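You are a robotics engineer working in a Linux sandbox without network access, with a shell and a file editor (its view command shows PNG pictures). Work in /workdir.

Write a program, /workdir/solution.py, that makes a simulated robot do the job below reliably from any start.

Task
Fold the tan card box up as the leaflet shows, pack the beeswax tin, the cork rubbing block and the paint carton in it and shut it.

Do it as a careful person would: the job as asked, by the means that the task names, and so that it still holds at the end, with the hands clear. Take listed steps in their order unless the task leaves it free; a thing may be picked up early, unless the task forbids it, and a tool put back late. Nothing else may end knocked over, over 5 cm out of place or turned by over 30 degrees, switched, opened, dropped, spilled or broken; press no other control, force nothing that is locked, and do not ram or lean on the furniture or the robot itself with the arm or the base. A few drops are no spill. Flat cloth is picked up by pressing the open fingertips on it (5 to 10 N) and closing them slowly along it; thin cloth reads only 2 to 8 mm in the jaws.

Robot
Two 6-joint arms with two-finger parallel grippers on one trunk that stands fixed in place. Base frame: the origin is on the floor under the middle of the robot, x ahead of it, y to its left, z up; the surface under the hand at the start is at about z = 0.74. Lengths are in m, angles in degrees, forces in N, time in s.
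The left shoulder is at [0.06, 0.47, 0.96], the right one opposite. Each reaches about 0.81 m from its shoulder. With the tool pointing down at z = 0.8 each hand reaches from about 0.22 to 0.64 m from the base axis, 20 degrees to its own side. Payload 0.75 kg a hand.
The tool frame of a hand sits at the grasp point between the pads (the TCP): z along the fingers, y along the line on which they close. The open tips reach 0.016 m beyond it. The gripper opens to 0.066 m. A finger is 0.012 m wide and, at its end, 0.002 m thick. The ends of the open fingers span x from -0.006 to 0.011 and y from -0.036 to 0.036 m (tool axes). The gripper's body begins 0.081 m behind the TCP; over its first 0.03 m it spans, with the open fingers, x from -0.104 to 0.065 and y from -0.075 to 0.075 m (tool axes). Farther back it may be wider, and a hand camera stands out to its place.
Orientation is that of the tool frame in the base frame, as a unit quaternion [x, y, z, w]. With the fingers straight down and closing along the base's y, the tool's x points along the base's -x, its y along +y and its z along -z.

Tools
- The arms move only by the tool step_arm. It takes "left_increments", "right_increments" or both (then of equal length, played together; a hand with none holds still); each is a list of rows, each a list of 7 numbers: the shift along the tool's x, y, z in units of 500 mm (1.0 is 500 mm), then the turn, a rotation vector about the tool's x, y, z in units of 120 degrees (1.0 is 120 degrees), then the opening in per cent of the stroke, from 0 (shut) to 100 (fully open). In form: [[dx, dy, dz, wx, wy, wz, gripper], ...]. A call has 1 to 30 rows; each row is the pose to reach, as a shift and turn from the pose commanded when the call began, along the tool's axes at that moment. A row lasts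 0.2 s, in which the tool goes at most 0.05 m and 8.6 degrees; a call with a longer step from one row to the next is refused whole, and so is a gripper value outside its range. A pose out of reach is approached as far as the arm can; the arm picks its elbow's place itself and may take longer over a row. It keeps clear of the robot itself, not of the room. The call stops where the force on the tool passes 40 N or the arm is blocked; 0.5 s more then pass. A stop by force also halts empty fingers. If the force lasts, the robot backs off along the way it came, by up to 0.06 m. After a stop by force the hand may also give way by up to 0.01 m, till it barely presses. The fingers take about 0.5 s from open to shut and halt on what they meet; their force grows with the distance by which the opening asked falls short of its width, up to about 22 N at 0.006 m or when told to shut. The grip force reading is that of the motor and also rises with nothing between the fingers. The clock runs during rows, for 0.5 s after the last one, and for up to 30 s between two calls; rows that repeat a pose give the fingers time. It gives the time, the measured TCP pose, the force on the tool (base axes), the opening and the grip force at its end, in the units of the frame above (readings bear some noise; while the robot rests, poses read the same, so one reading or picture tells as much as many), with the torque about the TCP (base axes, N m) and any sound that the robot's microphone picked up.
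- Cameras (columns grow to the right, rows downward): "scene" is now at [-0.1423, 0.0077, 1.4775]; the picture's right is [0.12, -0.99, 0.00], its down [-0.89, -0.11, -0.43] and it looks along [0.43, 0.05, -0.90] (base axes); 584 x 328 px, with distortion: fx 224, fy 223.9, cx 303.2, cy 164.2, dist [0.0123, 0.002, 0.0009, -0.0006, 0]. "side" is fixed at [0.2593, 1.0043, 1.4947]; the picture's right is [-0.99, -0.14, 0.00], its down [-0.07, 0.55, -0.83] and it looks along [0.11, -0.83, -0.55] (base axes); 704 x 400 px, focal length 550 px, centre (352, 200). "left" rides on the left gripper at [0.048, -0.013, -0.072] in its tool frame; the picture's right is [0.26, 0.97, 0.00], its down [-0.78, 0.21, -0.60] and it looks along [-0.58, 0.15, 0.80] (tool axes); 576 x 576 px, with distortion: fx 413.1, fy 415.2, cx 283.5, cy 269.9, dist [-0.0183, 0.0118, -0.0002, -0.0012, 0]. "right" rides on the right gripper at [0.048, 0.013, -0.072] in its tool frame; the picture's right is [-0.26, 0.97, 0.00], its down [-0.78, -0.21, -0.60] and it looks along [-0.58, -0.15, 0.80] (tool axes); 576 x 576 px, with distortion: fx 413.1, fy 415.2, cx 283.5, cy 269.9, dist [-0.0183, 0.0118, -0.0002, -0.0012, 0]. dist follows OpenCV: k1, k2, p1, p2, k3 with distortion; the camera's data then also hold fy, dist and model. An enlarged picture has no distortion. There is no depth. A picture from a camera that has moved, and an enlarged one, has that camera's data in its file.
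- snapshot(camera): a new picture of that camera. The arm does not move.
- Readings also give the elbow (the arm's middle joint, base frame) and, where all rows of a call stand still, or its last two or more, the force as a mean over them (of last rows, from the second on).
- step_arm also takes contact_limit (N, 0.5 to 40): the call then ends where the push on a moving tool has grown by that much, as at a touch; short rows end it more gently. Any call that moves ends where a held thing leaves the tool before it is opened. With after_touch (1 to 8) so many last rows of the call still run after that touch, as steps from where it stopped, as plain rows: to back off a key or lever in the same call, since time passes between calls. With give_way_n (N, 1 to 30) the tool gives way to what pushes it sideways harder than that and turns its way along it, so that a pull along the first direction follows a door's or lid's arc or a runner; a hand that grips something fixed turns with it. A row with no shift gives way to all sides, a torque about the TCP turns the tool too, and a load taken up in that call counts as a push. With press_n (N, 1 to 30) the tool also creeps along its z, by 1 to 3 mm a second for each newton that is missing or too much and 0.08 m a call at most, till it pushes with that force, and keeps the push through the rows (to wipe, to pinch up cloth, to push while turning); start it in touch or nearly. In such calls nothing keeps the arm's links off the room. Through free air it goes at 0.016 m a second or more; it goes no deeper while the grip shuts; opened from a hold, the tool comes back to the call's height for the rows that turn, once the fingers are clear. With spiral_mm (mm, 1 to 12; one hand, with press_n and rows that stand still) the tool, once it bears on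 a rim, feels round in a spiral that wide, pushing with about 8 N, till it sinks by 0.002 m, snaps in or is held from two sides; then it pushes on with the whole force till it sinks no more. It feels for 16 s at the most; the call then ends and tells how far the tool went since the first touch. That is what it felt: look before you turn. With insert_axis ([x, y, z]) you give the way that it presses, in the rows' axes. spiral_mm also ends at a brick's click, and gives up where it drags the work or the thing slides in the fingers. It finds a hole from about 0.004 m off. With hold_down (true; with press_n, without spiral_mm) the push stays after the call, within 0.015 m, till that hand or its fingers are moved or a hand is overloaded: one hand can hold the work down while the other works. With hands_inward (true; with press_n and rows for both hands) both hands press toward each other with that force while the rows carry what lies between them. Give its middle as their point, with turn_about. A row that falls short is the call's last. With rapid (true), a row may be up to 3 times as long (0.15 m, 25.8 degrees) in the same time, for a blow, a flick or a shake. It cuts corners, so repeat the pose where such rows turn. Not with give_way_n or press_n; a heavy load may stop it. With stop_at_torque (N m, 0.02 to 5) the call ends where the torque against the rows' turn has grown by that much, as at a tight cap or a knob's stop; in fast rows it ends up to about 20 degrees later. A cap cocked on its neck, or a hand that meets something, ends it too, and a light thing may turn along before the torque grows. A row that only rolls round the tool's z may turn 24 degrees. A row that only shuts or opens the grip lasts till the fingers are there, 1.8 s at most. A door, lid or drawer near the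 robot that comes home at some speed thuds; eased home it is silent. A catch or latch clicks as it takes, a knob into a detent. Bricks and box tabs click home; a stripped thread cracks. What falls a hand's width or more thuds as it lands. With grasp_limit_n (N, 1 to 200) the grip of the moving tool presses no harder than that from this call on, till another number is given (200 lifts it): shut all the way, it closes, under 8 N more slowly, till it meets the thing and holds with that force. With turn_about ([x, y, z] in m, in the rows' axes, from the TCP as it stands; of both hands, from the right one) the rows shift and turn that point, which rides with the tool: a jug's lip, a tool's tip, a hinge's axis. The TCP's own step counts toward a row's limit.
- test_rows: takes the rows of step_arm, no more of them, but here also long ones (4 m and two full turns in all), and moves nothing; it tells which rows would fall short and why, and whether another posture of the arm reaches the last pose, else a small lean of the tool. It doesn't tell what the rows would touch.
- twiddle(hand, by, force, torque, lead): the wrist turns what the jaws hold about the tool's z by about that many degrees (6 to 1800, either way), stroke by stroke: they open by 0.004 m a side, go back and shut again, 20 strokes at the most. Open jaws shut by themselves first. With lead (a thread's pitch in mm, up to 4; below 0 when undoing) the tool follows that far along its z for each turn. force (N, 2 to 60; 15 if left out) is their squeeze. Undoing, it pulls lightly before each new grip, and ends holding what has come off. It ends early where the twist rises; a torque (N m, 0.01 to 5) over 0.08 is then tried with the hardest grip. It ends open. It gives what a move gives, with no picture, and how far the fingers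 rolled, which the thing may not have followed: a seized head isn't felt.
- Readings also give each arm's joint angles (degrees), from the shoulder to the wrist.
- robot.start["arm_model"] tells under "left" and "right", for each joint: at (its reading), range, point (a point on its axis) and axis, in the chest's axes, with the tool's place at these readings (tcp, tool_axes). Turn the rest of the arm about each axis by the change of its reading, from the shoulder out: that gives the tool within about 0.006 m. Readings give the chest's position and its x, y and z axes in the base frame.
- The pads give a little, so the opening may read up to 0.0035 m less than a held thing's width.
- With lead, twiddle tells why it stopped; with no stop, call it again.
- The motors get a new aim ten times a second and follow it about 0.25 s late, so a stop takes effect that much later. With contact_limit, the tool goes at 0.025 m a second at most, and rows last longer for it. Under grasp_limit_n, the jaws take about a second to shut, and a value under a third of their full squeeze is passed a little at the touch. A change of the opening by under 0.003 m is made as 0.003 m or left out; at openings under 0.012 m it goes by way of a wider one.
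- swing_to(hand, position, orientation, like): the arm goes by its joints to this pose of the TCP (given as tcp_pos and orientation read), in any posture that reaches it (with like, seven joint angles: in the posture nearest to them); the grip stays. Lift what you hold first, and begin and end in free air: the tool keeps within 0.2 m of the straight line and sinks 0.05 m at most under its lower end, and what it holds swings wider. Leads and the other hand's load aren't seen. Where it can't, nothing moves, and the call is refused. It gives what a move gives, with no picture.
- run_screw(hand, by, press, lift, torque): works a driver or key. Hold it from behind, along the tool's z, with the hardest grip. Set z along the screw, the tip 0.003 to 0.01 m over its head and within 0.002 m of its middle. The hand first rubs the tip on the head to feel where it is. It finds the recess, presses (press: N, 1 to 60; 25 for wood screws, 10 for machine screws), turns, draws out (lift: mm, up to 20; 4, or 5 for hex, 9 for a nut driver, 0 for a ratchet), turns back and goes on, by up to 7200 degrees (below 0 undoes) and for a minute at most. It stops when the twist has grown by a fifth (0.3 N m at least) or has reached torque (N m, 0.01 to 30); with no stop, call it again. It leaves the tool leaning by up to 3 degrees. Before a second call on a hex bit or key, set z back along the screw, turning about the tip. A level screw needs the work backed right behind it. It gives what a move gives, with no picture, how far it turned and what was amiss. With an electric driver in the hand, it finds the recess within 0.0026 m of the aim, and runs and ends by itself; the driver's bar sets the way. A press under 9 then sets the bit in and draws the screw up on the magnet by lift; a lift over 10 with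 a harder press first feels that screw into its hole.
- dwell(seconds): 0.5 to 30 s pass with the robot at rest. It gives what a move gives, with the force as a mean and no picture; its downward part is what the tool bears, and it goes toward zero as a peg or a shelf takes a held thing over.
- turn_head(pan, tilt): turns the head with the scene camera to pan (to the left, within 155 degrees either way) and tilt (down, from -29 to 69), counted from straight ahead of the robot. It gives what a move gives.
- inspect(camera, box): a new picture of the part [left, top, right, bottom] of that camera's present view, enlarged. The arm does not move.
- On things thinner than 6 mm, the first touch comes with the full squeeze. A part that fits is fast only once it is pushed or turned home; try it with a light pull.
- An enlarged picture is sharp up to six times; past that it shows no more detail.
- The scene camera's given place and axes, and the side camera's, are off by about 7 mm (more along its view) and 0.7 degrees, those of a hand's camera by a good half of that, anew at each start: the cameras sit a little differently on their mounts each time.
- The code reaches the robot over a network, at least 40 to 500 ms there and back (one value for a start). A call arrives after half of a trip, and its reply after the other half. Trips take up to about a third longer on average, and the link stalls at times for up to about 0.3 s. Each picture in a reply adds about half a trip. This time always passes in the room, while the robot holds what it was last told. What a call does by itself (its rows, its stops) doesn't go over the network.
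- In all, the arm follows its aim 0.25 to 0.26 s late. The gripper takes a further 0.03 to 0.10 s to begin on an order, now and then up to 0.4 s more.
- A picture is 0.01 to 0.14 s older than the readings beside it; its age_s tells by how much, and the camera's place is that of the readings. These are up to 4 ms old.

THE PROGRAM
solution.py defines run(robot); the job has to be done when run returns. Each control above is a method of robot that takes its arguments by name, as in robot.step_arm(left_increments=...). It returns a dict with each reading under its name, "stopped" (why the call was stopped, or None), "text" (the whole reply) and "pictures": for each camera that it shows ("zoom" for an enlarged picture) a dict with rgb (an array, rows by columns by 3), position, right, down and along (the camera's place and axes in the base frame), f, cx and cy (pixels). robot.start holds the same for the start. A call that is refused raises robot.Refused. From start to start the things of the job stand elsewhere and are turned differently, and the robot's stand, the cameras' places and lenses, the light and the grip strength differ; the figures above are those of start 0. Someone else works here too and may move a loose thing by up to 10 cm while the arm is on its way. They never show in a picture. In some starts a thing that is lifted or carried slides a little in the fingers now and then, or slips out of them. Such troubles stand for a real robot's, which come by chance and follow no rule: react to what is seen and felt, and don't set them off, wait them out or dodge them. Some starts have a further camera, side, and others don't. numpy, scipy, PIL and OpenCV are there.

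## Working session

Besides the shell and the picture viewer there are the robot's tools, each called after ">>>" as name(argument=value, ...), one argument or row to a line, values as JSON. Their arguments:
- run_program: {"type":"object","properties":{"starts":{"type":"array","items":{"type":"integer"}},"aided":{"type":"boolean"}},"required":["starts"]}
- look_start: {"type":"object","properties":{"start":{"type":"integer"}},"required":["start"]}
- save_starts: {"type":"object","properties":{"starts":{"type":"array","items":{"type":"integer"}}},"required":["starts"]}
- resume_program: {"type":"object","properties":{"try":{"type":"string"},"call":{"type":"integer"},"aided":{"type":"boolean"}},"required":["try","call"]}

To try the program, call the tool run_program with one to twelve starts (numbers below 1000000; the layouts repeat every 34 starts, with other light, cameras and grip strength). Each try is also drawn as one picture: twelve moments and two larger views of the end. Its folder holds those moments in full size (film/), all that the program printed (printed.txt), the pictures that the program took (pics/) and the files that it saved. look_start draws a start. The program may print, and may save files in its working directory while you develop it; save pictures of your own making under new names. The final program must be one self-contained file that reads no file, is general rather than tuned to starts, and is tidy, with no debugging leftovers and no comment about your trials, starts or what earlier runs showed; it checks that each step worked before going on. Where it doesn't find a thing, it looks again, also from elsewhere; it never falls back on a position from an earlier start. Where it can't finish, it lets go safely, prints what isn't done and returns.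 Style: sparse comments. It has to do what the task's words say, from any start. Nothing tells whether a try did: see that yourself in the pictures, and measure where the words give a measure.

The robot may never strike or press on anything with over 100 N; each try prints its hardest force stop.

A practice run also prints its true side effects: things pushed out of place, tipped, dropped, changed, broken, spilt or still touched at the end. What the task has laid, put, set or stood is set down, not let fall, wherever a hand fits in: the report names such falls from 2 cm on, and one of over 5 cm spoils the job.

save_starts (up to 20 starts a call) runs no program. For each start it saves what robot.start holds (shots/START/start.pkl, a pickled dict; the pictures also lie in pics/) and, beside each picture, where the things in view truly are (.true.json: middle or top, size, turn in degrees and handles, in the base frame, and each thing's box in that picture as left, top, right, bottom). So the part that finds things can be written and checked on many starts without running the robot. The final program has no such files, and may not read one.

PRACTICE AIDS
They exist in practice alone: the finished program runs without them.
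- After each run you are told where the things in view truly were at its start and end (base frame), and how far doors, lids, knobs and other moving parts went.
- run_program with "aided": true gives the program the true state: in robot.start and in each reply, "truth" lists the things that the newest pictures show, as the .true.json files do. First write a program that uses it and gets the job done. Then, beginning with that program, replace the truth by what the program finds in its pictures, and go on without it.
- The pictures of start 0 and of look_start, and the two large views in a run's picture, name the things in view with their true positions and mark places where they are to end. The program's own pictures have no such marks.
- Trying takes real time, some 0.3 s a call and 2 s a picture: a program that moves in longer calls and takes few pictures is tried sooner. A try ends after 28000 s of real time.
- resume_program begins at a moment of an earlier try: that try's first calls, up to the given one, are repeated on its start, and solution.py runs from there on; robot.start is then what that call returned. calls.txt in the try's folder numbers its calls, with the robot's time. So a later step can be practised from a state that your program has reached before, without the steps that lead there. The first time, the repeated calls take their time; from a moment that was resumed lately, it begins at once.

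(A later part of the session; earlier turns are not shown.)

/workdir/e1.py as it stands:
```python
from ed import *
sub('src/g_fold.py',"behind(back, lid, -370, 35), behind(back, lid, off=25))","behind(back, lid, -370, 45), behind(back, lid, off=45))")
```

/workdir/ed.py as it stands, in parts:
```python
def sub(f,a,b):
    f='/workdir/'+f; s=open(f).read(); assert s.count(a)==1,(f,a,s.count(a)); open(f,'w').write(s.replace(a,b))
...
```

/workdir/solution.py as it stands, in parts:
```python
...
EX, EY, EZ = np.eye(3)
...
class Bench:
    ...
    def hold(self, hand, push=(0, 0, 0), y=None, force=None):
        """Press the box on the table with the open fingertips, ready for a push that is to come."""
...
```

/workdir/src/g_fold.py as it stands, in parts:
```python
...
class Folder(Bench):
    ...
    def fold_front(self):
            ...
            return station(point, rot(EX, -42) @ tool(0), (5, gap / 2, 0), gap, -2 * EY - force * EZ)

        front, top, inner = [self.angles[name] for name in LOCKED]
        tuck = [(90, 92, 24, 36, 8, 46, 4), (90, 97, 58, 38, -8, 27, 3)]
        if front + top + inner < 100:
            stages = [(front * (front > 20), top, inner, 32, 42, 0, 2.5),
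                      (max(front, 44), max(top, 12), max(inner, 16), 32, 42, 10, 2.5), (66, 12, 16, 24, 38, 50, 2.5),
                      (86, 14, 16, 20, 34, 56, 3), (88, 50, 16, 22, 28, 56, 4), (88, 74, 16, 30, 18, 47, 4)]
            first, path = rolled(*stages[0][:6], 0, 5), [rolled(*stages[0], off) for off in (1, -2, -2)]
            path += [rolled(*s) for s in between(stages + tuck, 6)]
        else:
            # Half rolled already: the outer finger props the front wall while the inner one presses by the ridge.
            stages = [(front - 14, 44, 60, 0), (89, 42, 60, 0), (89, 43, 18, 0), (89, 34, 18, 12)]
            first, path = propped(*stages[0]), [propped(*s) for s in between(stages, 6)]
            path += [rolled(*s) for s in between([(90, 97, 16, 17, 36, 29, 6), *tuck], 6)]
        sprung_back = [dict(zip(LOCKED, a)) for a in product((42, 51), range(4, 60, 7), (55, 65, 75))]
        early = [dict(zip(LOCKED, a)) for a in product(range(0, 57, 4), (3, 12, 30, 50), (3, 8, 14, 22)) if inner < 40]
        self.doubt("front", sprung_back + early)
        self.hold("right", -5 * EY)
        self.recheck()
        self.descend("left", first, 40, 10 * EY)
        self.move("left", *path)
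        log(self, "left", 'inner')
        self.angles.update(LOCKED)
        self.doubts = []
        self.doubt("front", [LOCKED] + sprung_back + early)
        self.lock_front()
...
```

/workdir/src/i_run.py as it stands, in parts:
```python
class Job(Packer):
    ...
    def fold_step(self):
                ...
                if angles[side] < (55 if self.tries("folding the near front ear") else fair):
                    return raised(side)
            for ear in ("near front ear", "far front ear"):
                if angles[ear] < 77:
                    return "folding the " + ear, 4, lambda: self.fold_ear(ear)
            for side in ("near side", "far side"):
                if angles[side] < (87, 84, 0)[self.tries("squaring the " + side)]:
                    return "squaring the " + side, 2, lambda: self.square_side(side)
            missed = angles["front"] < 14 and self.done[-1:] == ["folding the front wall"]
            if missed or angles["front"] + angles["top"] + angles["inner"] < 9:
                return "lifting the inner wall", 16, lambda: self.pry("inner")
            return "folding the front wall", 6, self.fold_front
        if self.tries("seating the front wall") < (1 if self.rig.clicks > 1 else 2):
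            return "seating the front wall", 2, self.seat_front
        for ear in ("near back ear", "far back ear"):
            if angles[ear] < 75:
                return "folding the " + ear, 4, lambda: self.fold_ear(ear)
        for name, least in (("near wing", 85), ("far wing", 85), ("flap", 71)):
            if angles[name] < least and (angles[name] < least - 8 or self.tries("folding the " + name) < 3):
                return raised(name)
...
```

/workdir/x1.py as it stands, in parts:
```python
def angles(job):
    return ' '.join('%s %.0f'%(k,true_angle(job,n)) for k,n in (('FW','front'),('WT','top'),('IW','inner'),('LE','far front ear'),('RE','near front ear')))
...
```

```bash
cd /workdir; cat src/f_bench.py; cat src/b_arm.py
```

```text
def other(hand):
    return HANDS[hand == "left"]


def station(point, R, grip=(5, 0, 0), gap=None, force=None):
    """The pose that puts the tool's point `grip` on `point`."""
    return np.asarray(point, float) - R @ np.asarray(grip, float), R, gap, force


class Bench:
    """What is known of the box, and the moves and looks that all steps share."""

    def __init__(self, robot):
        self.rig = Rig(robot)
        self.survey = Survey(self.rig)
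        self.box = self.table_end = self.trouble = None
        self.angles = dict.fromkeys(CREASES, 0)
        self.doubts = []
        self.holders = set()
        self.offset = {hand: np.zeros(3) for hand in HANDS}

    def park(self, *hands):
        rig, rests = self.rig, {hand: (vec(320, SIDE[hand] * 400, 970), tool(-SIDE[hand] * 40)) for hand in hands}
        for hand in self.holders & set(hands):
            self.rise(hand, 20)
        self.holders -= set(hands)
        paths = {}
        for hand in hands:
            x, y, z = tip = rig.arms[hand].goal[0]
            if np.linalg.norm(tip - rests[hand][0]) > 1:
                paths[hand] = rig.path(hand, (vec(x, y, max(z, TABLE + 130)),), rests[hand], step=40, turn=8)
        try:
            rig.play(paths)
        except Failed:
            self.withdraw()
            rig.adrift.update(hands)
        for hand in hands:
            if hand in rig.adrift or np.linalg.norm(rig.miss(hand)) > 8:
                note('(swing %s %s)' % (hand, rig.miss(hand)))
                rig.swing(hand, *rests[hand])

    def withdraw(self):
        """After a mishap: let go, and back away along the fingers."""
        self.rig.carrying, self.holders = False, set()
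        for hand, arm in self.rig.arms.items():
            for _ in range(3):
                tip, R = arm.goal = arm.pose()
                if tip[2] > TABLE + 215:
                    break
                with suppress(Failed):
                    self.rig.move(hand, (tip, R, min(arm.width + 14, STROKE)), (tip,), (tip - 25 * R[:, 2],),
                                  (tip - 25 * R[:, 2] + 40 * EZ,), grasp_limit_n=200)
                    break

    def calibrate(self):
        for _ in range(3):
            guess, *views = self.survey.find_blank()
            for hand in HANDS:
                self.tour(hand, guess, views)
                self.park(hand)
            if self.survey.still_there(guess, views[0]):
                self.box = self.survey.adjust(views, guess)
                self.table_end = self.survey.table_end()
                said(self, self.box, 1)
                note('end', self.table_end)
                if all(sum(view.camera == hand for view in views) >= 3 for hand in HANDS):
                    return
            self.survey.forget()
        raise Failed("the cameras could not be matched on the blank")

    def tour(self, hand, box, views):
        """Pictures of the blank from a hand in several postures."""
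        side, edges = SIDE[hand], box.edges(self.survey.blank)
        for x, y, z, look, point, lean in ((-40, 110, 190, -50, 0, 0), (-50, 60, 120, 25, -90, 25),
                                           (30, 150, 110, -130, -150, 25), (0, 120, 90, -85, -90, 10),
                                           (-10, 30, 130, 80, -60, 40), (-70, 40, 100, -20, 0, 20)):
            tip = vec(min(box.x, 340) + x, side * (y + max(side * box.y - 20, -40)), TABLE + z)
            self.rig.move(hand, (tip, tool(side * look, side * point, lean), STROKE), step=40, turn=8)
            view = self.survey.hand_view(hand)
            first = views[-1].camera != hand
            turns = [(0, 0, 0)] + first * [(0.05, 0, 0), (-0.05, 0, 0), (0, 0.05, 0), (0, -0.05, 0)]
            pose, count = max((view.align(edges, (50, 30, 20, 12, 8, 5, 3), t) for t in turns), key=lambda r: r[1])
            note(count)
            if count > 70:
                view.pose = pose
                views.append(view)
                self.survey.note_hue(view, box, {})
                if first:
                    self.survey.adjust(views, box)

    def based(self, hand, tip, R=None, gap=None, force=None):
        """A station of the box frame, in the base frame."""
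        turn = self.box.R
        return (None if tip is None else self.box.world(tip) - self.offset[hand], None if R is None else turn @ R,
                gap, None if force is None else turn @ force)

    def move(self, hand, *stations, **options):
        self.rig.move(hand, *[self.based(hand, *s) for s in stations], **options)

    def move_together(self, stations, **options):
        self.rig.play({hand: self.rig.path(hand, *[self.based(hand, *s) for s in stations[hand]], **options)
                       for hand in stations})

    def spot(self, hand, grip=(0, 0, 0)):
        """Where a point of the tool is in the box frame."""
        p, R = self.rig.arms[hand].pose()
        return self.box.local(p + R @ np.asarray(grip, float) + self.offset[hand])

    def wait(self, seconds):
        self.rig.take(self.rig.robot.dwell(seconds=seconds))

    def relocate(self, skip=()):
        """Find the box anew with the head camera, leaving these panels out of account."""
        survey, before = self.survey, self.box
        extent = np.vstack(slabs({}) + slabs(self.angles))
        view = survey.zoom(self.box.world(extent))
        box, share = survey.track(view, self.box, self.angles, skip)
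        if share < 0.7:
            wide = survey.table_view()
            found, fit = survey.track(wide, survey.search(wide, self.angles, self.box), self.angles, skip, NEAR_REACHES)
            if fit > share + 0.05 and found.apart(box) > 6:
                view = survey.zoom(found.world(extent))
                box, share = survey.track(view, found, self.angles, skip, NEAR_REACHES)
        record(self, view, self.angles)
        said(self, box, share)
        if share < 0.3:
            raise Failed("the box isn't seen")
        self.box = box
        return view, box.apart(before)

    def seek(self, skip):
        for pose in HEAD_POSES:
            self.survey.aim_head(pose)
            with suppress(Failed):
                return self.relocate(skip)[0]
        raise Failed("the box isn't seen from anywhere")

    def recheck(self, within=15):
        if self.relocate()[1] > within:
            raise Failed("the box has moved")

    def doubt(self, name, choices):
        """Have the next review decide among these angles of a crease, or sets of angles from it outward."""
        self.doubts.append((name, [c if isinstance(c, dict) else {name: c} for c in choices]))

    def review(self):
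        """With the hands out of the way: where is the box, and what has the last step done to it?"""
        self.park(*HANDS)
        view = self.seek([panel for name, _ in self.doubts for panel in carried_by(name)])
        for name, choices in self.doubts:
            self.angles.update(view.best_fold(self.box, self.angles, name, choices))
        judged(self)
        self.doubts = []
        self.box = self.survey.track(view, self.box, self.angles, reaches=(5, 3, 2))[0]

    def sight(self, hand, skip=()):
        """Correct the hand's place by what its camera shows of the box."""
        view, tip = self.survey.hand_view(hand), self.rig.arms[hand].pose()[0]
        (p0, R0), edges = view.pose, self.box.edges(view.silhouette(self.box, self.angles, skip))
        (p, R), count = view.align(edges, (30, 20, 12, 8, 5, 3), spread=(4, 0.012))
        shift = p + R @ R0.T @ (tip - p0) - tip
        sighted(self, hand, view, edges, (p, R), count, shift)
        if count > 20 and np.linalg.norm(shift) < 12:
            self.offset[hand][:2] = shift[:2]
        else:
            self.recheck(6)

    def descend(self, hand, goal, height, aside=(0, 0, 0), skip=None, pause=0.3):
        """Come to rest over a station, then go down to it. With `skip` the hand's camera corrects it on the way."""
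        tip, R, gap, _ = goal
        self.move(hand, (tip + max(height, 95 - tip[2]) * EZ + aside, R, gap), step=40, turn=8)
        self.move(hand, (tip + height * EZ + aside,), (tip + pause * (height * EZ + aside),), step=20)
        self.expect_free(hand)
        if skip is not None:
            self.sight(hand, skip)
        for stop in [tip + 0.5 * height * EZ] * (pause > 0.5) + [tip]:
            self.move(hand, (stop,), step=10)
            self.expect_free(hand)
        self.rig.settle(hand)

    def expect_free(self, hand, within=8):
        if self.rig.miss(hand)[2] > within:
            raise Failed("something is in the %s hand's way" % hand)

    def rise(self, hand, height=70):
        tip = self.spot(hand)
        self.move(hand, (tip + 5 * EZ,), (tip + height * EZ,))

    def holding(self, hand, y):
        return vec(0, y, CARD), tool(90 * SIDE[hand], -90 * SIDE[hand], 33)

    def hold(self, hand, push=(0, 0, 0), y=None, force=None):
        """Press the box on the table with the open fingertips, ready for a push that is to come."""
        force = force or (15 if self.trouble else 19)
        point, R = self.holding(hand, {"left": 12, "right": -40}[hand] if y is None else y)
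        self.move(hand, (point + 90 * EZ, R, 45), step=40, turn=8)
        self.move(hand, (point + 7 * EZ,), step=15)
        self.move(hand, (point - EZ, None, None, -force * EZ), step=3)
        self.holders.add(hand)
        self.move(hand, (self.spot(hand) - 2 * EZ, None, None, -force * EZ - push))

    def drag(self, place):
        """Slide the box to a place. It takes both hands, far apart, to turn it as well."""
        front, flap = max(self.angles[name] for name in ("front", "inner")), self.angles["flap"]
        choices = {"left": (12, -40) if front > 5 else (110, 60, 12, -40),
                   "right": (-162, -110, -60) if flap > 5 else (-250, -200, -162, -110, -60)}
        spots = {}
        for hand in HANDS:
            for y in choices[hand]:
                point, R = self.holding(hand, y)
                if all(self.rig.arms[hand].reaches(p.world(point), p.R @ R) and p.world(point)[1] > self.table_end + 30
                       for p in (self.box, place)):
                    spots.setdefault(hand, y)
        if len(spots) == 2 and spots["left"] - spots["right"] < 160:
            del spots["left"]
        if not spots:
            raise Failed("the box is out of reach")
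        press = 10 if self.trouble else 14
        for hand, y in spots.items():
            self.hold(hand, y=y, force=press)
        self.recheck()
        move = vec(place.x - self.box.x, place.y - self.box.y, place.yaw - self.box.yaw)
        way = [self.box.moved(*m) for m in np.linspace(0 * move, move, 3 + int(self.box.apart(place) / 12))]
        paths = {}
        for hand in spots:
            tip, R = self.rig.arms[hand].pose()
            point, R = self.box.local(tip) - EZ, self.box.R.T @ R
            force = press * (0.45 * unit(place.world(point) - tip) - EZ)
            paths[hand] = [(p.world(point), p.R @ R, 45, force) for p in way + way[-1:]]
        self.rig.play(paths)
        self.box = place

def hull(gap):
    """Points on the hand's outside, in the tool's axes from the fingertips."""
    fingers = [(x, s * (gap / 2 + 2 + 0.47 * h), -h) for s in (1, -1) for h in range(0, 80, 10)
               for x in (-0.4 * h, 10 + 0.25 * h)]
    rail = [(x, y, -90) for x in (-25, 25) for y in np.linspace(-77, 77, 9)]
    cameras = [(x, y, z) for x, z in ((65, -85), (45, -85), (-90, -108), (-117, -108), (-117, -153))
               for y in (-33, -11, 11, 33)]
    return np.array(fingers + rail + cameras)


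class Arm:
    """Kinematics of one arm, with its joint offsets and friction."""

    USED = [0, 1, 3, 4, 5, 6]
    STRAIGHT = np.radians(11)
    FRICTION = vec(0.19, 1.18, 0.47, 0.17, 0.22, 0.17)
    SAG = vec(0, -1.37, -0.37, 0.05, -0.02, 0)
    WEIGHT = vec(21, 15)
    STIFFNESS = vec(150, 240, 300, 60, 80, 10) * 1000

    def __init__(self, name, start):
        m = start["arm_model"][name]
        chest = vec(*start["chest position"]) * 1000
        self.name = name
        self.at = np.radians(m["at"])[self.USED]
        self.range = np.radians(m["range"])[self.USED]
        self.range[2, 0] = self.STRAIGHT
        self.points = np.array(m["point"])[self.USED] * 1000 + chest
        self.axes = np.array([unit(m["axis"][i]) for i in self.USED])
        self.tcp = vec(*m["tcp"]) * 1000 + chest
        self.tool = Rotation.from_matrix(np.array(m["tool_axes"]).T).as_matrix()
        self.calib = np.zeros(15)
        self.bias = np.zeros(6)
        self.way = np.zeros(6)
        self.read(start)
        self.home = self.q
        self.aim = self.reading
        self.goal = self.pose()
        self.gap = min(self.width, STROKE)

    def fk(self, q):
        R, t, axes, points = np.eye(3), np.zeros(3), [], []
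        for a, c, d in zip(self.axes, self.points, q - self.at):
            axes.append(R @ a)
            points.append(R @ c + t)
            Q = expm(a * d)
            t, R = t + R @ (c - Q @ c), R @ Q
        p, axes = R @ self.tcp + t, np.array(axes)
        return p, R @ self.tool, np.vstack([np.cross(axes, p - points).T, axes.T])

    def true_fk(self, q, calib=None, lever=None):
        c = self.calib if calib is None else calib
        lever = self.fk(q)[2][2] if lever is None else lever
        d = c[:6].copy()
        d[[1, 2, 4]] += c[6:9] * (lever[[1, 2, 4]] + (500, 290, 0)) / 1000
        p, R, J = self.fk(q + d)
        return p + TIP * R[:, 2], R, J

    def ik(self, tip, R, q):
        """Joint readings at which the fingertips truly lie at this pose, and the miss."""
        w = vec(1, 1, 1, 200, 200, 200)
        for _ in range(40):
            p, Q, J = self.true_fk(q)
            e = np.r_[tip - TIP * R[:, 2] - p + TIP * Q[:, 2], logm(R @ Q.T)] * w
            if np.abs(e).max() < 0.03:
                break
            J = J * w[:, None]
            step = np.linalg.solve(J.T @ J + 30 * np.eye(6), J.T @ e)
            q = q + step * min(1, 0.3 / np.abs(step).max())
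            q = np.clip(q, self.range[:, 0] + 0.04, self.range[:, 1] - 0.04)
        return q, np.linalg.norm(e)

    def span(self, point):
        return np.linalg.norm((point - self.points[0])[:2])

    def bearing(self, point):
        x, y, _ = point - self.points[0]
        return np.degrees(np.arctan2(y, x))

    def reaches(self, tip, R):
        x, _, z = (tip + hull(STROKE) @ R.T).T
        if self.span(tip - 200 * R[:, 2]) > 588 or np.any((x < DECK[0]) & (z < DECK[1])):
            return False
        return self.ik(tip, R, self.q)[1] < 1

    def read(self, reply):
        pos = vec(*reply[self.name + "_tcp_pos"]) * 1000
        R = Rotation.from_quat(reply[self.name + "_orientation"]).as_matrix()
        q = np.radians(reply[self.name + "_joint angles"])[self.USED]
        p, Q, J = self.fk(q)
        w = vec(20, 20, 20, 1600, 1600, 1600)
        e = np.r_[pos - p, logm(R @ Q.T)] * w
        A = np.vstack([J * w[:, None], np.eye(6) * 2000])
        self.q = q + np.linalg.lstsq(A, np.r_[e, np.zeros(6)], rcond=None)[0]
        self.reading = pos, R
        self.width = reply[self.name + "_gripper_width"] * 1000
        self.grip = reply[self.name + "_finger_force"]

    def pose(self):
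        return self.true_fk(self.q)[:2]

    def lag(self, J, force=None):
        """By how much the joints stay behind their aims. Their friction grows with the load they bear."""
        torque = np.zeros(6) if force is None else J[:3].T @ force
        weight, borne = np.ones((2, 6))
        weight[1] = 0.36 + J[2, 1:3] @ (-0.0026, 0.0021)
        borne[1:3] = np.clip(np.abs(1 + torque[1:3] / (self.WEIGHT * J[2, 1:3])), 0.2, 1.5)
        return np.radians(weight * (self.way * borne * self.FRICTION + self.SAG)) + self.bias + torque / self.STIFFNESS

    def aims(self, path):
        """Poses to command, so that the arm follows the path in spite of its friction."""
        q, out = self.q, []
        for tip, R, gap, force in path:
            nxt, miss = self.ik(tip, R, q)
            if miss > (12 if tip[2] < TABLE + 90 else 60):
                raise Failed("the %s hand can't reach %s" % (self.name, tip.round()))
            self.way = np.clip(self.way + (nxt - q) / np.radians(0.15), -1, 1)
            q, J = nxt, self.fk(nxt)[2]
            out.append((*self.fk(q + self.lag(J, force))[:2], gap))
        self.wanted = q
        return out
```

```bash
cd /workdir; cat src/d_rig.py; cat final.py; cat exp.py; cat p.sh q.sh
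```

```text
def tool(look, point=0.0, lean=0.0):
    """Tool axes: its camera faces the bearing `look`, its fingers lean toward the bearing `point`."""
    R = rot(EZ, look) @ np.diag([-1.0, 1, -1])
    return rot(vec(*polar(1, point - 90), 0), lean) @ R


class Rig:
    """Moves the fingertips along paths given in the base frame."""

    def __init__(self, robot):
        self.robot = robot
        self.arms = {h: Arm(h, robot.start) for h in HANDS}
        self.reply = robot.start
        self.carrying = False
        self.adrift = set(HANDS)
        self.clicks = 0

    def take(self, reply):
        self.reply = reply
        self.clicks += str(reply.get("heard")).count("click")
        for arm in self.arms.values():
            arm.read(reply)

    def path(self, hand, *stations, step=25.0, turn=6.0):
        """Straight lines through stations (tip, axes, gap, force); what is None stays as it was."""
        arm = self.arms[hand]
        (p, R), gap, out = arm.goal, arm.gap, []
        for station in stations:
            p1, R1, gap1, force = (*station, None, None, None)[:4]
            p1, R1 = p if p1 is None else p1, R if R1 is None else R1
            gap = gap if gap1 is None else gap1
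            w = logm(R.T @ R1)
            n = max(1, int(np.ceil(max(np.linalg.norm(p1 - p) / step, np.degrees(np.linalg.norm(w)) / turn))))
            out += [(p + (p1 - p) * k / n, R @ expm(w * k / n), gap, force) for k in range(1, n + 1)]
            p, R = p1, R1
        return out

    def rows(self, aims):
        """The hands' aims side by side, in steps that are short enough for a row."""
        count = max(map(len, aims.values()), default=0)
        aims = {h: a + a[-1:] * (count - len(a)) for h, a in aims.items()}
        last, rows = {h: (*self.arms[h].aim, self.arms[h].gap) for h in aims}, []
        for k in range(count):
            turns = {h: logm(last[h][1].T @ aims[h][k][1]) for h in aims}
            n = 1 + int(max(max(np.linalg.norm(aims[h][k][0] - last[h][0]) / 48,
                                np.degrees(np.linalg.norm(turns[h])) / 8.3) for h in aims))
            for t in np.arange(1, n + 1) / n:
                rows.append({h: (last[h][0] + (aims[h][k][0] - last[h][0]) * t,
                                 last[h][1] @ expm(turns[h] * t), aims[h][k][2]) for h in aims})
            last = rows[-1]
        return rows

    def send(self, aims, **options):
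        rows = self.rows(aims)
        while rows:
            part, call = rows[:30], {}
            for h in part[0]:
                p0, R0 = self.arms[h].aim
                call[h + "_increments"] = [
                    [*(R0.T @ (p - p0) / 500).tolist(), *(np.degrees(logm(R0.T @ R)) / 120).tolist(),
                     float(np.clip(gap / STROKE * 100, 0, 100))] for p, R, gap in (row[h] for row in part)]
                self.arms[h].aim, self.arms[h].gap = part[-1][h][:2], part[-1][h][2]
            self.take(self.robot.step_arm(**call, **options))
            stop = self.reply["stopped"]
            self.note_shortfall()
            if not stop:
                rows = rows[30:]
                continue
            # A stop sets the commanded poses of both hands to their measured ones.
            before = {h: (*arm.aim, arm.gap) for h, arm in self.arms.items()}
            for arm in self.arms.values():
                arm.aim = arm.reading
            self.adrift.update(HANDS)
            if "left the tool" not in stop or self.carrying:
                for arm in self.arms.values():
                    arm.goal = arm.pose()
                raise Stopped(stop[:90])
            note('(slipped off)')
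            rows = [{**before, **row} for row in rows[max(int(re.search(r"\d+", stop).group()) - 2, 0):]]
            rows = self.rows({h: [row[h] for row in rows] for h in HANDS})

    def note_shortfall(self):
        """Where a pose was out of reach, the robot's commanded pose is no longer the aim kept here."""
        for hand, short in re.findall(r"(\w+) hand out of reach.*short by ([\d.]+) m", self.reply["text"]):
            self.adrift.add(hand)
            note('(short %s)' % short)
            if float(short) > 0.012 and not self.reply["stopped"]:
                self.arms[hand].aim = self.arms[hand].reading
                raise Failed("the %s hand fell short of its aim" % hand)

    def swing(self, hand, tip, R):
        """Go by the joints, in free air. It also makes the commanded pose and the aim one again."""
        arm = self.arms[hand]
        q = arm.wanted = arm.ik(tip, R, arm.home)[0]
        p, Q, _ = arm.fk(q + arm.lag(arm.fk(q)[2]))
        self.take(self.robot.swing_to(hand=hand, position=(p / 1000).tolist(),
                                      orientation=Rotation.from_matrix(Q).as_quat().tolist(),
                                      like=np.insert(np.degrees(q), 2, 0).tolist()))
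        arm.aim, arm.goal = (p, Q), (tip, R)
        self.adrift.discard(hand)

    def play(self, paths, **options):
        aims = {h: self.arms[h].aims(path) for h, path in paths.items()}
        for h, path in paths.items():
            self.arms[h].goal = path[-1][:2]
        self.send(aims, **options)

    def move(self, hand, *stations, step=25.0, turn=6.0, **options):
        self.play({hand: self.path(hand, *stations, step=step, turn=turn)}, **options)

    def miss(self, hand):
        arm = self.arms[hand]
        return arm.pose()[0] - arm.goal[0]

    def settle(self, hand, within=1.5, tries=3):
        """In free air: correct what the friction left over."""
        arm = self.arms[hand]
        for _ in range(tries):
            if np.linalg.norm(self.miss(hand)) < within:
                break
            short = arm.wanted - arm.q
            lagging = (short * arm.way > 0) & (np.abs(arm.way) > 0.6)
            arm.bias = np.clip(arm.bias + 0.6 * np.clip(short, -0.005, 0.005) * lagging, -0.008, 0.008)
            self.move(hand, (None,))

    def insist(self, hand, way, force):
        """Against a load: push on by what the hand is still short of its goal."""
        arm = self.arms[hand]
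        goal, extra = arm.goal, 0
        for _ in range(3):
            self.take(self.robot.dwell(seconds=1))
            short = (goal[0] - arm.pose()[0]) @ way
            if short < 1 or extra > 5:
                break
            extra += min(short, 4)
            self.move(hand, (goal[0] + extra * way, None, None, force * way))
        arm.goal = goal

"""final.py : assemble the finished solution.py, without the debugging lines"""
import glob,re
src=''.join(open(f).read() for f in sorted(glob.glob('/workdir/src/*.py')))
src=''.join(l for l in src.splitlines(True) if not re.match(r'\s+((log|tips|said|record|sighted|spotted|judged|note|stage)\(|self\.(score|last_move) =)',l))
src=src.replace('''        self.calibrate()
        self.carry_on()

    def carry_on(self):
''','''        self.calibrate()
''')
src=re.sub(r'\n{4,}','\n\n\n',src).rstrip('\n')+'\n'
compile(src,'solution.py','exec')
open('/workdir/solution.py','w').write(src); print(len(src.splitlines()),'lines; longest',max(map(len,src.splitlines())))
def experiment(job,at):
    job.carry_on() if at else job.work()
#!/bin/bash
# print the log of the newest run (or the one given)
d=$(ls -d /workdir/runs/${1:-0}* | tail -1); echo $d; grep -v '^$' $(ls $d/log.txt $d/printed.txt 2>/dev/null | head -1) | cut -c1-${2:-190}
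#!/bin/bash
# compact log
d=$(ls -d /workdir/runs/${1:-0}* | tail -1); echo $d
grep -v '^$' $(ls $d/log.txt $d/printed.txt 2>/dev/null | head -1) | tr '\n' '~' | sed 's/~ */ /g;s/>> /\n/g' | sed -E 's/ F -?[0-9]+,-?[0-9]+,-?[0-9]+//g;s/land w[^;]*; //;s/shut w([0-9.]+) [^;]*;//;s/ the / /g;s/  +/ /g;s/-{20,}//;s/(pain|cork|bees) \([^)]*\) 0\.9[0-9] e\[[^]]*\] //g;s/box=[-0-9,]+ //g;s/paint carton/PC/g;s/cork rubbing block/CB/g;s/beeswax tin/BT/g' | cut -c1-${2:-260}
```

```bash
cd /workdir; cat > t34.py <<'EOF'
from ed import sub
sub('src/i_run.py','''missed = angles["front"] < 14 and self.done[-1:] == ["folding the front wall"]''','''missed = angles["front"] < 14 and self.done[-1:] == ["folding the front wall"] and not self.trouble''')
sub('src/i_run.py','''"folding the front wall", 6,''','''"folding the front wall", 10,''')
sub('src/g_fold.py','''for off in (1, -2, -2)]''','''for off in (1, -1, -1)]''')
sub('src/g_fold.py','''self.hold("right", -5 * EY)''','''self.hold("right", -5 * EY, force=16)''')
EOF
cat ed.py; python3 t34.py; grep -n "missed =\|front wall\", 10\|(1, -1, -1)\|force=16" src/*.py; python3 final.py; cp solution.py final_a.py
```

```text
def sub(f,a,b):
    f='/workdir/'+f; s=open(f).read(); assert s.count(a)==1,(f,a,s.count(a)); open(f,'w').write(s.replace(a,b))
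def between(f,a,b,new):
    f='/workdir/'+f; s=open(f).read(); i=s.index(a); j=s.index(b,i) if b else len(s); open(f,'w').write(s[:i]+new+s[j:])
src/g_fold.py:169:            first, path = rolled(*stages[0][:6], 0, 5), [rolled(*stages[0], off) for off in (1, -1, -1)]
src/g_fold.py:179:        self.hold("right", -5 * EY, force=16)
src/i_run.py:35:            missed = angles["front"] < 14 and self.done[-1:] == ["folding the front wall"] and not self.trouble
src/i_run.py:38:            return "folding the front wall", 10, self.fold_front
1716 lines; longest 120
```

```bash
cd /workdir; sed -n '1,86p' solution.py; awk '/^def hull/{f=1} f&&/^        return out/{c++} c>=1{print}' solution.py | sed -n '2,300p'
```

```text
import re
from contextlib import suppress
from itertools import islice, product

import cv2
import numpy as np
from scipy.ndimage import map_coordinates
from scipy.optimize import least_squares
from scipy.spatial.transform import Rotation

# Lengths are in mm. The box frame lies on the table under the middle of the
# box's floor: Y points to the front wall, X to the side away from the robot.
TABLE = 740.0
DECK = 186, 838  # front and top of the robot's own body, with a margin
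CARD = 3.0
TIP = 16.0
STROKE = 66.0
HANDS = ("left", "right")
SIDE = {"left": 1, "right": -1}
HEAD_POSES = (0, 52), (20, 45), (-20, 60), (0, 62)
TABLE_TINT = np.array([0.72, 1, 0.905])
NEAR_REACHES = 8, 5, 3, 2  # pixels within which edges are sought, round by round
EX, EY, EZ = np.eye(3)


class Failed(Exception):
    pass


class Stopped(Failed):
    pass


def vec(*a):
    return np.array(a, float)


def unit(v):
    return np.asarray(v, float) / np.linalg.norm(v)


def expm(w):
    return cv2.Rodrigues(np.asarray(w, float))[0]


def logm(R):
    return Rotation.from_matrix(R).as_rotvec()


def rot(axis, deg):
    return expm(unit(axis) * np.radians(deg))


def frame(z, y):
    z = unit(z)
    y = unit(y - z * (z @ y))
    return np.column_stack([np.cross(y, z), y, z])


def polar(r, deg):
    return r * np.cos(np.radians(deg)), r * np.sin(np.radians(deg))


class Place:
    """A pose on the table."""

    def __init__(self, x, y, yaw):
        self.x, self.y, self.yaw = x, y, yaw
        self.o, self.R = vec(x, y, TABLE), rot(EZ, yaw)

    def world(self, p):
        return np.asarray(p, float) @ self.R.T + self.o

    def edges(self, edges):
        return self.world(edges[0]), edges[1] @ self.R.T, edges[2] @ self.R.T

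    def local(self, p):
        return (np.asarray(p, float) - self.o) @ self.R

    def moved(self, x, y, yaw):
        return Place(self.x + x, self.y + y, self.yaw + yaw)

    def apart(self, other):
        """About how far the box's parts lie from where they would at the other place."""
        return np.linalg.norm(self.o - other.o) + 2.5 * abs(self.yaw - other.yaw)



def mirrored(half):
    return half + [(-x, y) for x, y in half[::-1]]


# Each panel's parent, the way it points on the flat blank, and how far out its crease lies.
CREASES = {
    "front": ("floor", EY, 86.6), "top": ("front", EY, 135.5), "inner": ("top", EY, 142.4),
    "back": ("floor", -EY, 86.6), "lid": ("back", -EY, 135.5), "flap": ("lid", -EY, 298.5)}
PANELS = {
    "floor": mirrored([(91.5, -86.6), (91.5, 86.6)]),
    "front": mirrored([(93, 86.6), (93, 135.5)]),
    "top": mirrored([(88.7, 135.5), (88.4, 142.4)]),
    "inner": mirrored([(88.4, 142.4), (86, 188.7)]),
    "back": mirrored([(93, -135.5), (93, -86.6)]),
    "lid": mirrored([(87.3, -298), (87.3, -135.5)]),
    "flap": mirrored([(70.5, -337.5), (82, -298)])}
for _name, _s in (("far", 1), ("near", -1)):
    for _part, _crease, _outline in (
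            ("side", ("floor", _s * EX, 91.5), [(91.5, -83.3), (140.3, -83.3), (140.3, 83.3), (91.5, 83.3)]),
            ("front ear", (_name + " side", EY, 83.3),
             [(95, 83.3), (138.3, 83.3), (138.3, 123), (128.7, 142.7), (95, 142.7)]),
            ("back ear", (_name + " side", -EY, 83.3),
             [(95, -139), (128.3, -139), (138.3, -119.3), (138.3, -83.3), (95, -83.3)]),
            ("tab", ("inner", EY, 188.7), [(33, 188.7), (68, 188.7), (66, 191.7), (35, 191.7)]),
            ("wing", ("lid", _s * EX, 87), [(87, -290), (127.7, -274.3), (127.7, -185.3), (117, -166),
                                            (110, -156), (103, -148), (95, -142.6), (87, -141.7)])):
        CREASES[_name + " " + _part] = _crease
        PANELS[_name + " " + _part] = [(_s * x, y) for x, y in _outline][::_s]
SLOTS = [[(s * 32.7, 82), (s * 69, 82), (s * 69, 77.3), (s * 32.7, 77.3)][::s] for s in (1, -1)]


def folded(panel, points, angles):
    """Where points of the flat blank lie once the creases have these angles."""
    p = np.asarray(points, float)
    while panel in CREASES:
        parent, out, distance = CREASES[panel]
        crease = out * distance + EZ * CARD / 2
        p = (p - crease) @ rot(np.cross(out, EZ), angles.get(panel, 0)).T + crease
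        panel = parent
    return p


def rim(outline, z, step=4):
    """Points along a counterclockwise outline, and its direction there."""
    points, ways = [], []
    for a, b in zip(outline, outline[1:] + outline[:1]):
        a, d = vec(*a, z), vec(*b, z) - (*a, z)
        n = int(np.linalg.norm(d) / step)
        points += [a + d * (k + 0.5) / n for k in range(n)]
        ways += [unit(d)] * n
    return np.array(points), np.array(ways)


def covers(panel, points, margin=0.0):
    outline = np.float32(PANELS[panel])
    return np.array([cv2.pointPolygonTest(outline, (float(x), float(y)), True) > margin for x, y, _ in points])


def blank_edges():
    """Points, directions and outward normals of the flat blank's cut edges."""
    P, T = map(np.vstack, zip(*(rim(outline, CARD) for outline in [*PANELS.values(), *SLOTS])))
    N = np.cross(T, EZ)
    free = ~np.any([covers(panel, P + 3.5 * N, -0.5) for panel in PANELS], 0)
    free |= (np.abs(P[:, 1] - 79.6) < 3) & (np.abs(P[:, 0]) < 80)
    return np.array([P[free], T[free], N[free]])


def folded_rim(panel, angles, z):
    P, T = rim(PANELS[panel], z)
    moved = folded(panel, P, angles)
    return moved, folded(panel, P + T, angles) - moved


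def slabs(angles, panels=PANELS):
    return [folded(panel, [(x, y, z) for x, y in PANELS[panel] for z in (0, CARD)], angles) for panel in panels]


def hidden_by_card(eye, points, angles):
    """Which points of the box frame can't be seen from there for the box's own panels."""
    hidden = np.zeros(len(points), bool)
    for panel in PANELS:
        origin, *ends = folded(panel, np.vstack([0 * EZ, np.eye(3)]) + EZ * CARD / 2, angles)
        e, p = (eye - origin) @ (ends - origin).T, (points - origin) @ (ends - origin).T
        through = np.flatnonzero((p[:, 2] * e[2] < 0) & (np.abs(p[:, 2]) > CARD))
        if len(through):
            p = p[through]
            hidden[through] |= covers(panel, p + (e - p) * p[:, 2:] / (p[:, 2:] - e[2]), -1.5)
    return hidden


def carried_by(name):
    """A panel and all that hang on it."""
    return [name] + [p for child, (parent, _, _) in CREASES.items() if parent == name for p in carried_by(child)]


class Item:
    """A thing to pack. Its hues are given as shares of the card's, its slot in the box frame."""

    HEIGHT = 20

    def __init__(self, name, length, width, hues, slot, rough=False):
        self.name, self.width, self.hues, self.slot, self.rough = name, width, hues, slot, rough
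        self.round = length == width
        if self.round:
            self.outline = np.array([(*polar(width / 2, a), 0) for a in range(0, 360, 20)])
        else:
            corners = mirrored([(length / 2, -width / 2), (length / 2, width / 2)])
            self.outline = np.vstack([rim(corners, 0, 10)[0], np.c_[corners, np.zeros(4)]])
        self.solid = np.vstack([self.outline, self.outline + self.HEIGHT * EZ])
        self.top = (0.92 if self.round else 1) * self.outline + self.HEIGHT * EZ
        self.place = None
        self.stowed = False
        self.tows = []


def colour_masks(rgb):
    """Where a picture shows card, and where the green table top."""
    r, g, b = np.moveaxis(rgb.astype(np.float32) + 1, -1, 0)
    return (r > 1.3 * b) & (r > 1.03 * g) & (r < 1.55 * g) & (r > 45), (g > 1.15 * r) & (b > r * 0.95)


def colour_gains(rgb):
    """What takes a camera's colour cast out, going by the table top."""
    im = cv2.blur(np.ascontiguousarray(rgb), (5, 5)).astype(np.float32) + 1
    table = im[colour_masks(im)[1] & (im[..., 1] > 35)]
    return TABLE_TINT / np.median(table / table[:, 1:2], 0) if len(table) > 2000 else np.ones(3)


class View:
    """An undistorted picture with its camera's pose."""

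    def __init__(self, pic, camera, gains=1):
        self.camera = camera
        self.f = vec(pic["f"], pic.get("fy", pic["f"]))
        self.c = vec(pic["cx"], pic["cy"])
        self.rgb = np.ascontiguousarray(np.clip(pic["rgb"] * gains + 0.5, 0, 255), np.uint8)
        if pic.get("dist") is not None:
            K = np.array([[self.f[0], 0, self.c[0]], [0, self.f[1], self.c[1]], [0, 0, 1]])
            self.rgb = cv2.undistort(self.rgb, K, vec(*pic["dist"]))
        axes = np.column_stack([pic["right"], pic["down"], pic["along"]])
        self.given = vec(*pic["position"]) * 1000, Rotation.from_matrix(axes).as_matrix()
        self.pose = self.given
        im = cv2.GaussianBlur(self.rgb.astype(np.float32), (0, 0), 0.8)
        top = im.max(2)
        self.tan, self.red = im[..., 0] - im[..., 2], im[..., 0]
        grey = np.uint8((top - im.min(2) < 0.35 * top) & (im[..., 1] < 1.13 * self.red) | (top < 25))
        self.hidden = cv2.dilate(cv2.morphologyEx(grey, cv2.MORPH_OPEN, np.ones((11, 11))), np.ones((7, 7)))

    def pixels(self, P, pose=None):
        p, R = pose or self.pose
        d = (np.atleast_2d(P) - p) @ R
        return self.c + self.f * d[:, :2] / np.maximum(d[:, 2:], 1)

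    def on_plane(self, uv, z):
        p, R = self.pose
        uv = np.atleast_2d(uv)
        rays = np.c_[(uv - self.c) / self.f, np.ones(len(uv))] @ R.T
        return p + rays * ((z - p[2]) / rays[:, 2:])

    def sample(self, image, uv, outside, order=1):
        return map_coordinates(image, [uv[..., 1], uv[..., 0]], order=order, cval=outside)

    def across(self, edges, pose=None):
        """The pixels of edge points, and the edges' normals in the picture."""
        P, T, N = edges
        u = self.pixels(P, pose)
        t = self.pixels(P + T, pose) - u
        n = self.pixels(P + N, pose) - u
        t /= np.linalg.norm(t, axis=1, keepdims=True) + 1e-9
        n -= t * (n * t).sum(1, keepdims=True)
        return u, n / (np.linalg.norm(n, axis=1, keepdims=True) + 1e-9)

    def cover(self, place, parts):
        mask = np.zeros(self.tan.shape, np.uint8)
        for part in parts:
            cv2.fillConvexPoly(mask, cv2.convexHull(np.int32(self.pixels(place.world(part)) * 16)), 1, shift=4)
        return mask

    def best_fold(self, box, angles, name, choices):
        """Which of these ways to fold a panel, and those that hang on it, agrees best with the picture."""
        moving, scores = carried_by(name), []
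        rest = self.cover(box, slabs(angles, [p for p in PANELS if p not in moving]))
        card, table = colour_masks(self.rgb)
        votes = (np.float32(card) - table) * (rest == 0)
        flat = np.vstack([rim(PANELS[p], 0)[0] for p in moving])
        loose = np.tile(flat @ CREASES[name][1] > CREASES[name][2] + 8, 2)
        scale = (self.f[0] / np.linalg.norm(box.o - self.pose[0])) ** 2 * loose.sum() * 40
        for choice in choices:
            trial = {**angles, **choice}
            P, T = map(np.vstack, zip(*(folded_rim(p, trial, z) for z in (0, CARD) for p in moving)))
            eye = box.local(self.pose[0])
            u, n = self.across(box.edges((P, T, np.cross(T, P - eye) / 1000)))
            seen = loose & ~hidden_by_card(eye, P, trial) & (self.sample(self.hidden, u, 1, 0) == 0)
            step = np.abs(self.sample(self.red, u + 1.5 * n, 0) - self.sample(self.red, u - 1.5 * n, 0))
            edge = np.sum(np.minimum(step[seen] / 30, 1) - 0.3) / loose.sum()
            scores.append(edge + np.sum(votes * self.cover(box, slabs(trial, moving))) / scale)
        return choices[np.argmax(scores)]

    def silhouette(self, box, angles, skip=()):
        """The edges, in the box frame, at which the folded box stands out against the table."""
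        mask = self.cover(box, slabs(angles))
        P, T = map(np.vstack, zip(*(folded_rim(panel, angles, z) for panel in PANELS if panel not in skip
                                    for z in (0, CARD))))
        N = np.cross(T, P - box.local(self.pose[0]))
        N /= np.linalg.norm(N, axis=1, keepdims=True)
        edges = np.array([np.r_[P, P], np.r_[T, T], np.r_[N, -N]])
        u, n = self.across(box.edges(edges))
        free = [self.sample(mask, u + n * k, 1, 0) == 0 for k in (1.6, 3, 5)]
        return edges[:, np.all(free, 0)]

    def find_edges(self, edges, reach, pose=None, cap=255):
        """Where the card ends near these edge points: their indices, pixels and normals.

        A low cap hides the steps from lit to shaded card."""
        (p, R), P = pose or self.pose, edges[0]
        u, n = self.across(edges, pose)
        s = np.arange(-reach - 1, reach + 1.01, 0.5)
        S = u[:, None] + n[:, None] * s[None, :, None]
        v, hidden = np.minimum(self.sample(self.tan, S, np.nan), cap), self.sample(self.hidden, S, 1, 0)
        g = np.nan_to_num(v[:, :-4] - v[:, 4:]) * (hidden[:, 2:-2] == 0)
        i, k = np.arange(len(P)), g.argmax(1)
        ok = (g[i, k] > 10) & (k > 0) & (k < g.shape[1] - 1) & ((P - p) @ R[:, 2] > 30)
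        k = np.clip(k, 1, g.shape[1] - 2)
        bend = np.minimum(g[i, k - 1] - 2 * g[i, k] + g[i, k + 1], -1e-6)
        off = s[2:-2][k] + np.clip(0.25 * (g[i, k - 1] - g[i, k + 1]) / bend, -0.5, 0.5)
        return i[ok], (u + n * off[:, None])[ok], n[ok]

    def align(self, edges, reaches, turn=(0, 0, 0), spread=(8, 0.06)):
        """The camera pose that lays the edge points on the picture, and how many fit."""
        p, R = self.pose
        pivot = p + 100 * R[:, 2]

        def moved(x):
            Q = expm(R @ x[3:])
            return pivot + Q @ (p - pivot) + x[:3], Q @ R

        x = np.r_[0.0, 0, 0, turn]
        for reach in reaches:
            i, uv, n = self.find_edges(edges, reach, moved(x))
            weight = max(reach / 8, 0.5) / np.repeat(spread, 3)
            fit = least_squares(
                lambda y: np.r_[((self.pixels(edges[0][i], moved(y)) - uv) * n).sum(1), y * weight], x,
                loss="cauchy", f_scale=max(reach / 6, 0.7), x_scale=[1] * 3 + [0.01] * 3, max_nfev=12)
            x = fit.x
        return moved(x), int((np.abs(fit.fun[:-6]) < 1).sum())


def hue(rgb):
    """From 0 for red to 1 for yellow, and -1 for what has no warm colour. Blurred rims take it from within."""
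    r, g, b = np.moveaxis(cv2.blur(rgb, (3, 3)).astype(np.float32) + 1, -1, 0)
    warm = np.float32((r > 1.25 * b) & (r > 0.98 * g) & (r > 35))
    weight = cv2.erode(warm, np.ones((5, 5))) + 0.01 * warm
    yellow, red = (cv2.GaussianBlur(weight * (c - b), (0, 0), 2) for c in (g, r))
    return np.where(warm > 0, yellow / (red + 1e-6), -1)


class Plan:
    """A picture laid flat on a level plane, as a map of square cells."""

    def __init__(self, view, low, high, cell, z=TABLE):
        self.view, self.low, self.cell, self.z = view, vec(*low), cell, z
        xs, ys = (np.arange(a, b, cell) for a, b in zip(low, high))
        self.points = np.stack([*np.meshgrid(xs, ys, indexing="ij"), np.full((len(xs), len(ys)), z)], -1)
        self.uv = view.pixels(self.points.reshape(-1, 3)).reshape(len(xs), len(ys), 2).astype(np.float32)
        self.rgb = cv2.remap(view.rgb, self.uv, None, cv2.INTER_LINEAR)

    def cells(self, points):
        return np.round((points[..., :2] - self.low) / self.cell).astype(np.int32)

    def paint(self, layer, points, value):
        cv2.fillConvexPoly(layer, cv2.convexHull(self.cells(points)[:, ::-1].copy()), float(value))

    def read(self, layer, points):
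        i, j = np.moveaxis(np.clip(self.cells(points), 0, np.array(layer.shape) - 1), -1, 0)
        return layer[i, j]

    def match(self, parts, faces, near, yaws, inside, outside, reach=np.inf):
        """The place at which a thing's faces cover most of `inside`, with most of `outside` around its parts."""
        far = np.linalg.norm((self.points - near.o)[..., :2], axis=2) > reach
        best, ring = (-np.inf, near), np.ones((int(24 / self.cell) + 1,) * 2)
        for yaw in yaws:
            shadows = [self.view.on_plane(self.view.pixels(Place(near.x, near.y, yaw).world(part)), self.z) - near.o
                       for part in parts + faces]
            half = int(np.abs(np.vstack(shadows)[:, :2]).max() / self.cell) + len(ring)
            whole, face = np.zeros((2, 2 * half + 1, 2 * half + 1), np.float32)
            for k, shadow in enumerate(shadows):
                corners = cv2.convexHull(np.int32(shadow[:, 1::-1] / self.cell + half + 0.5))
                cv2.fillConvexPoly(whole if k < len(parts) else face, corners, 1)
            outer, inner = cv2.dilate(whole, ring) - whole, face - cv2.erode(face, ring)
            score = cv2.filter2D(np.float32(inside), -1, 0.3 * inner / inner.sum() + 0.2 * face / face.sum())
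            score += cv2.filter2D(np.float32(outside), -1, 0.5 * outer / outer.sum()) - 2 * far
            i, j = np.unravel_index(score.argmax(), score.shape)
            if score[i, j] > best[0]:
                best = score[i, j], Place(*self.points[i, j, :2], yaw)
        return best
```

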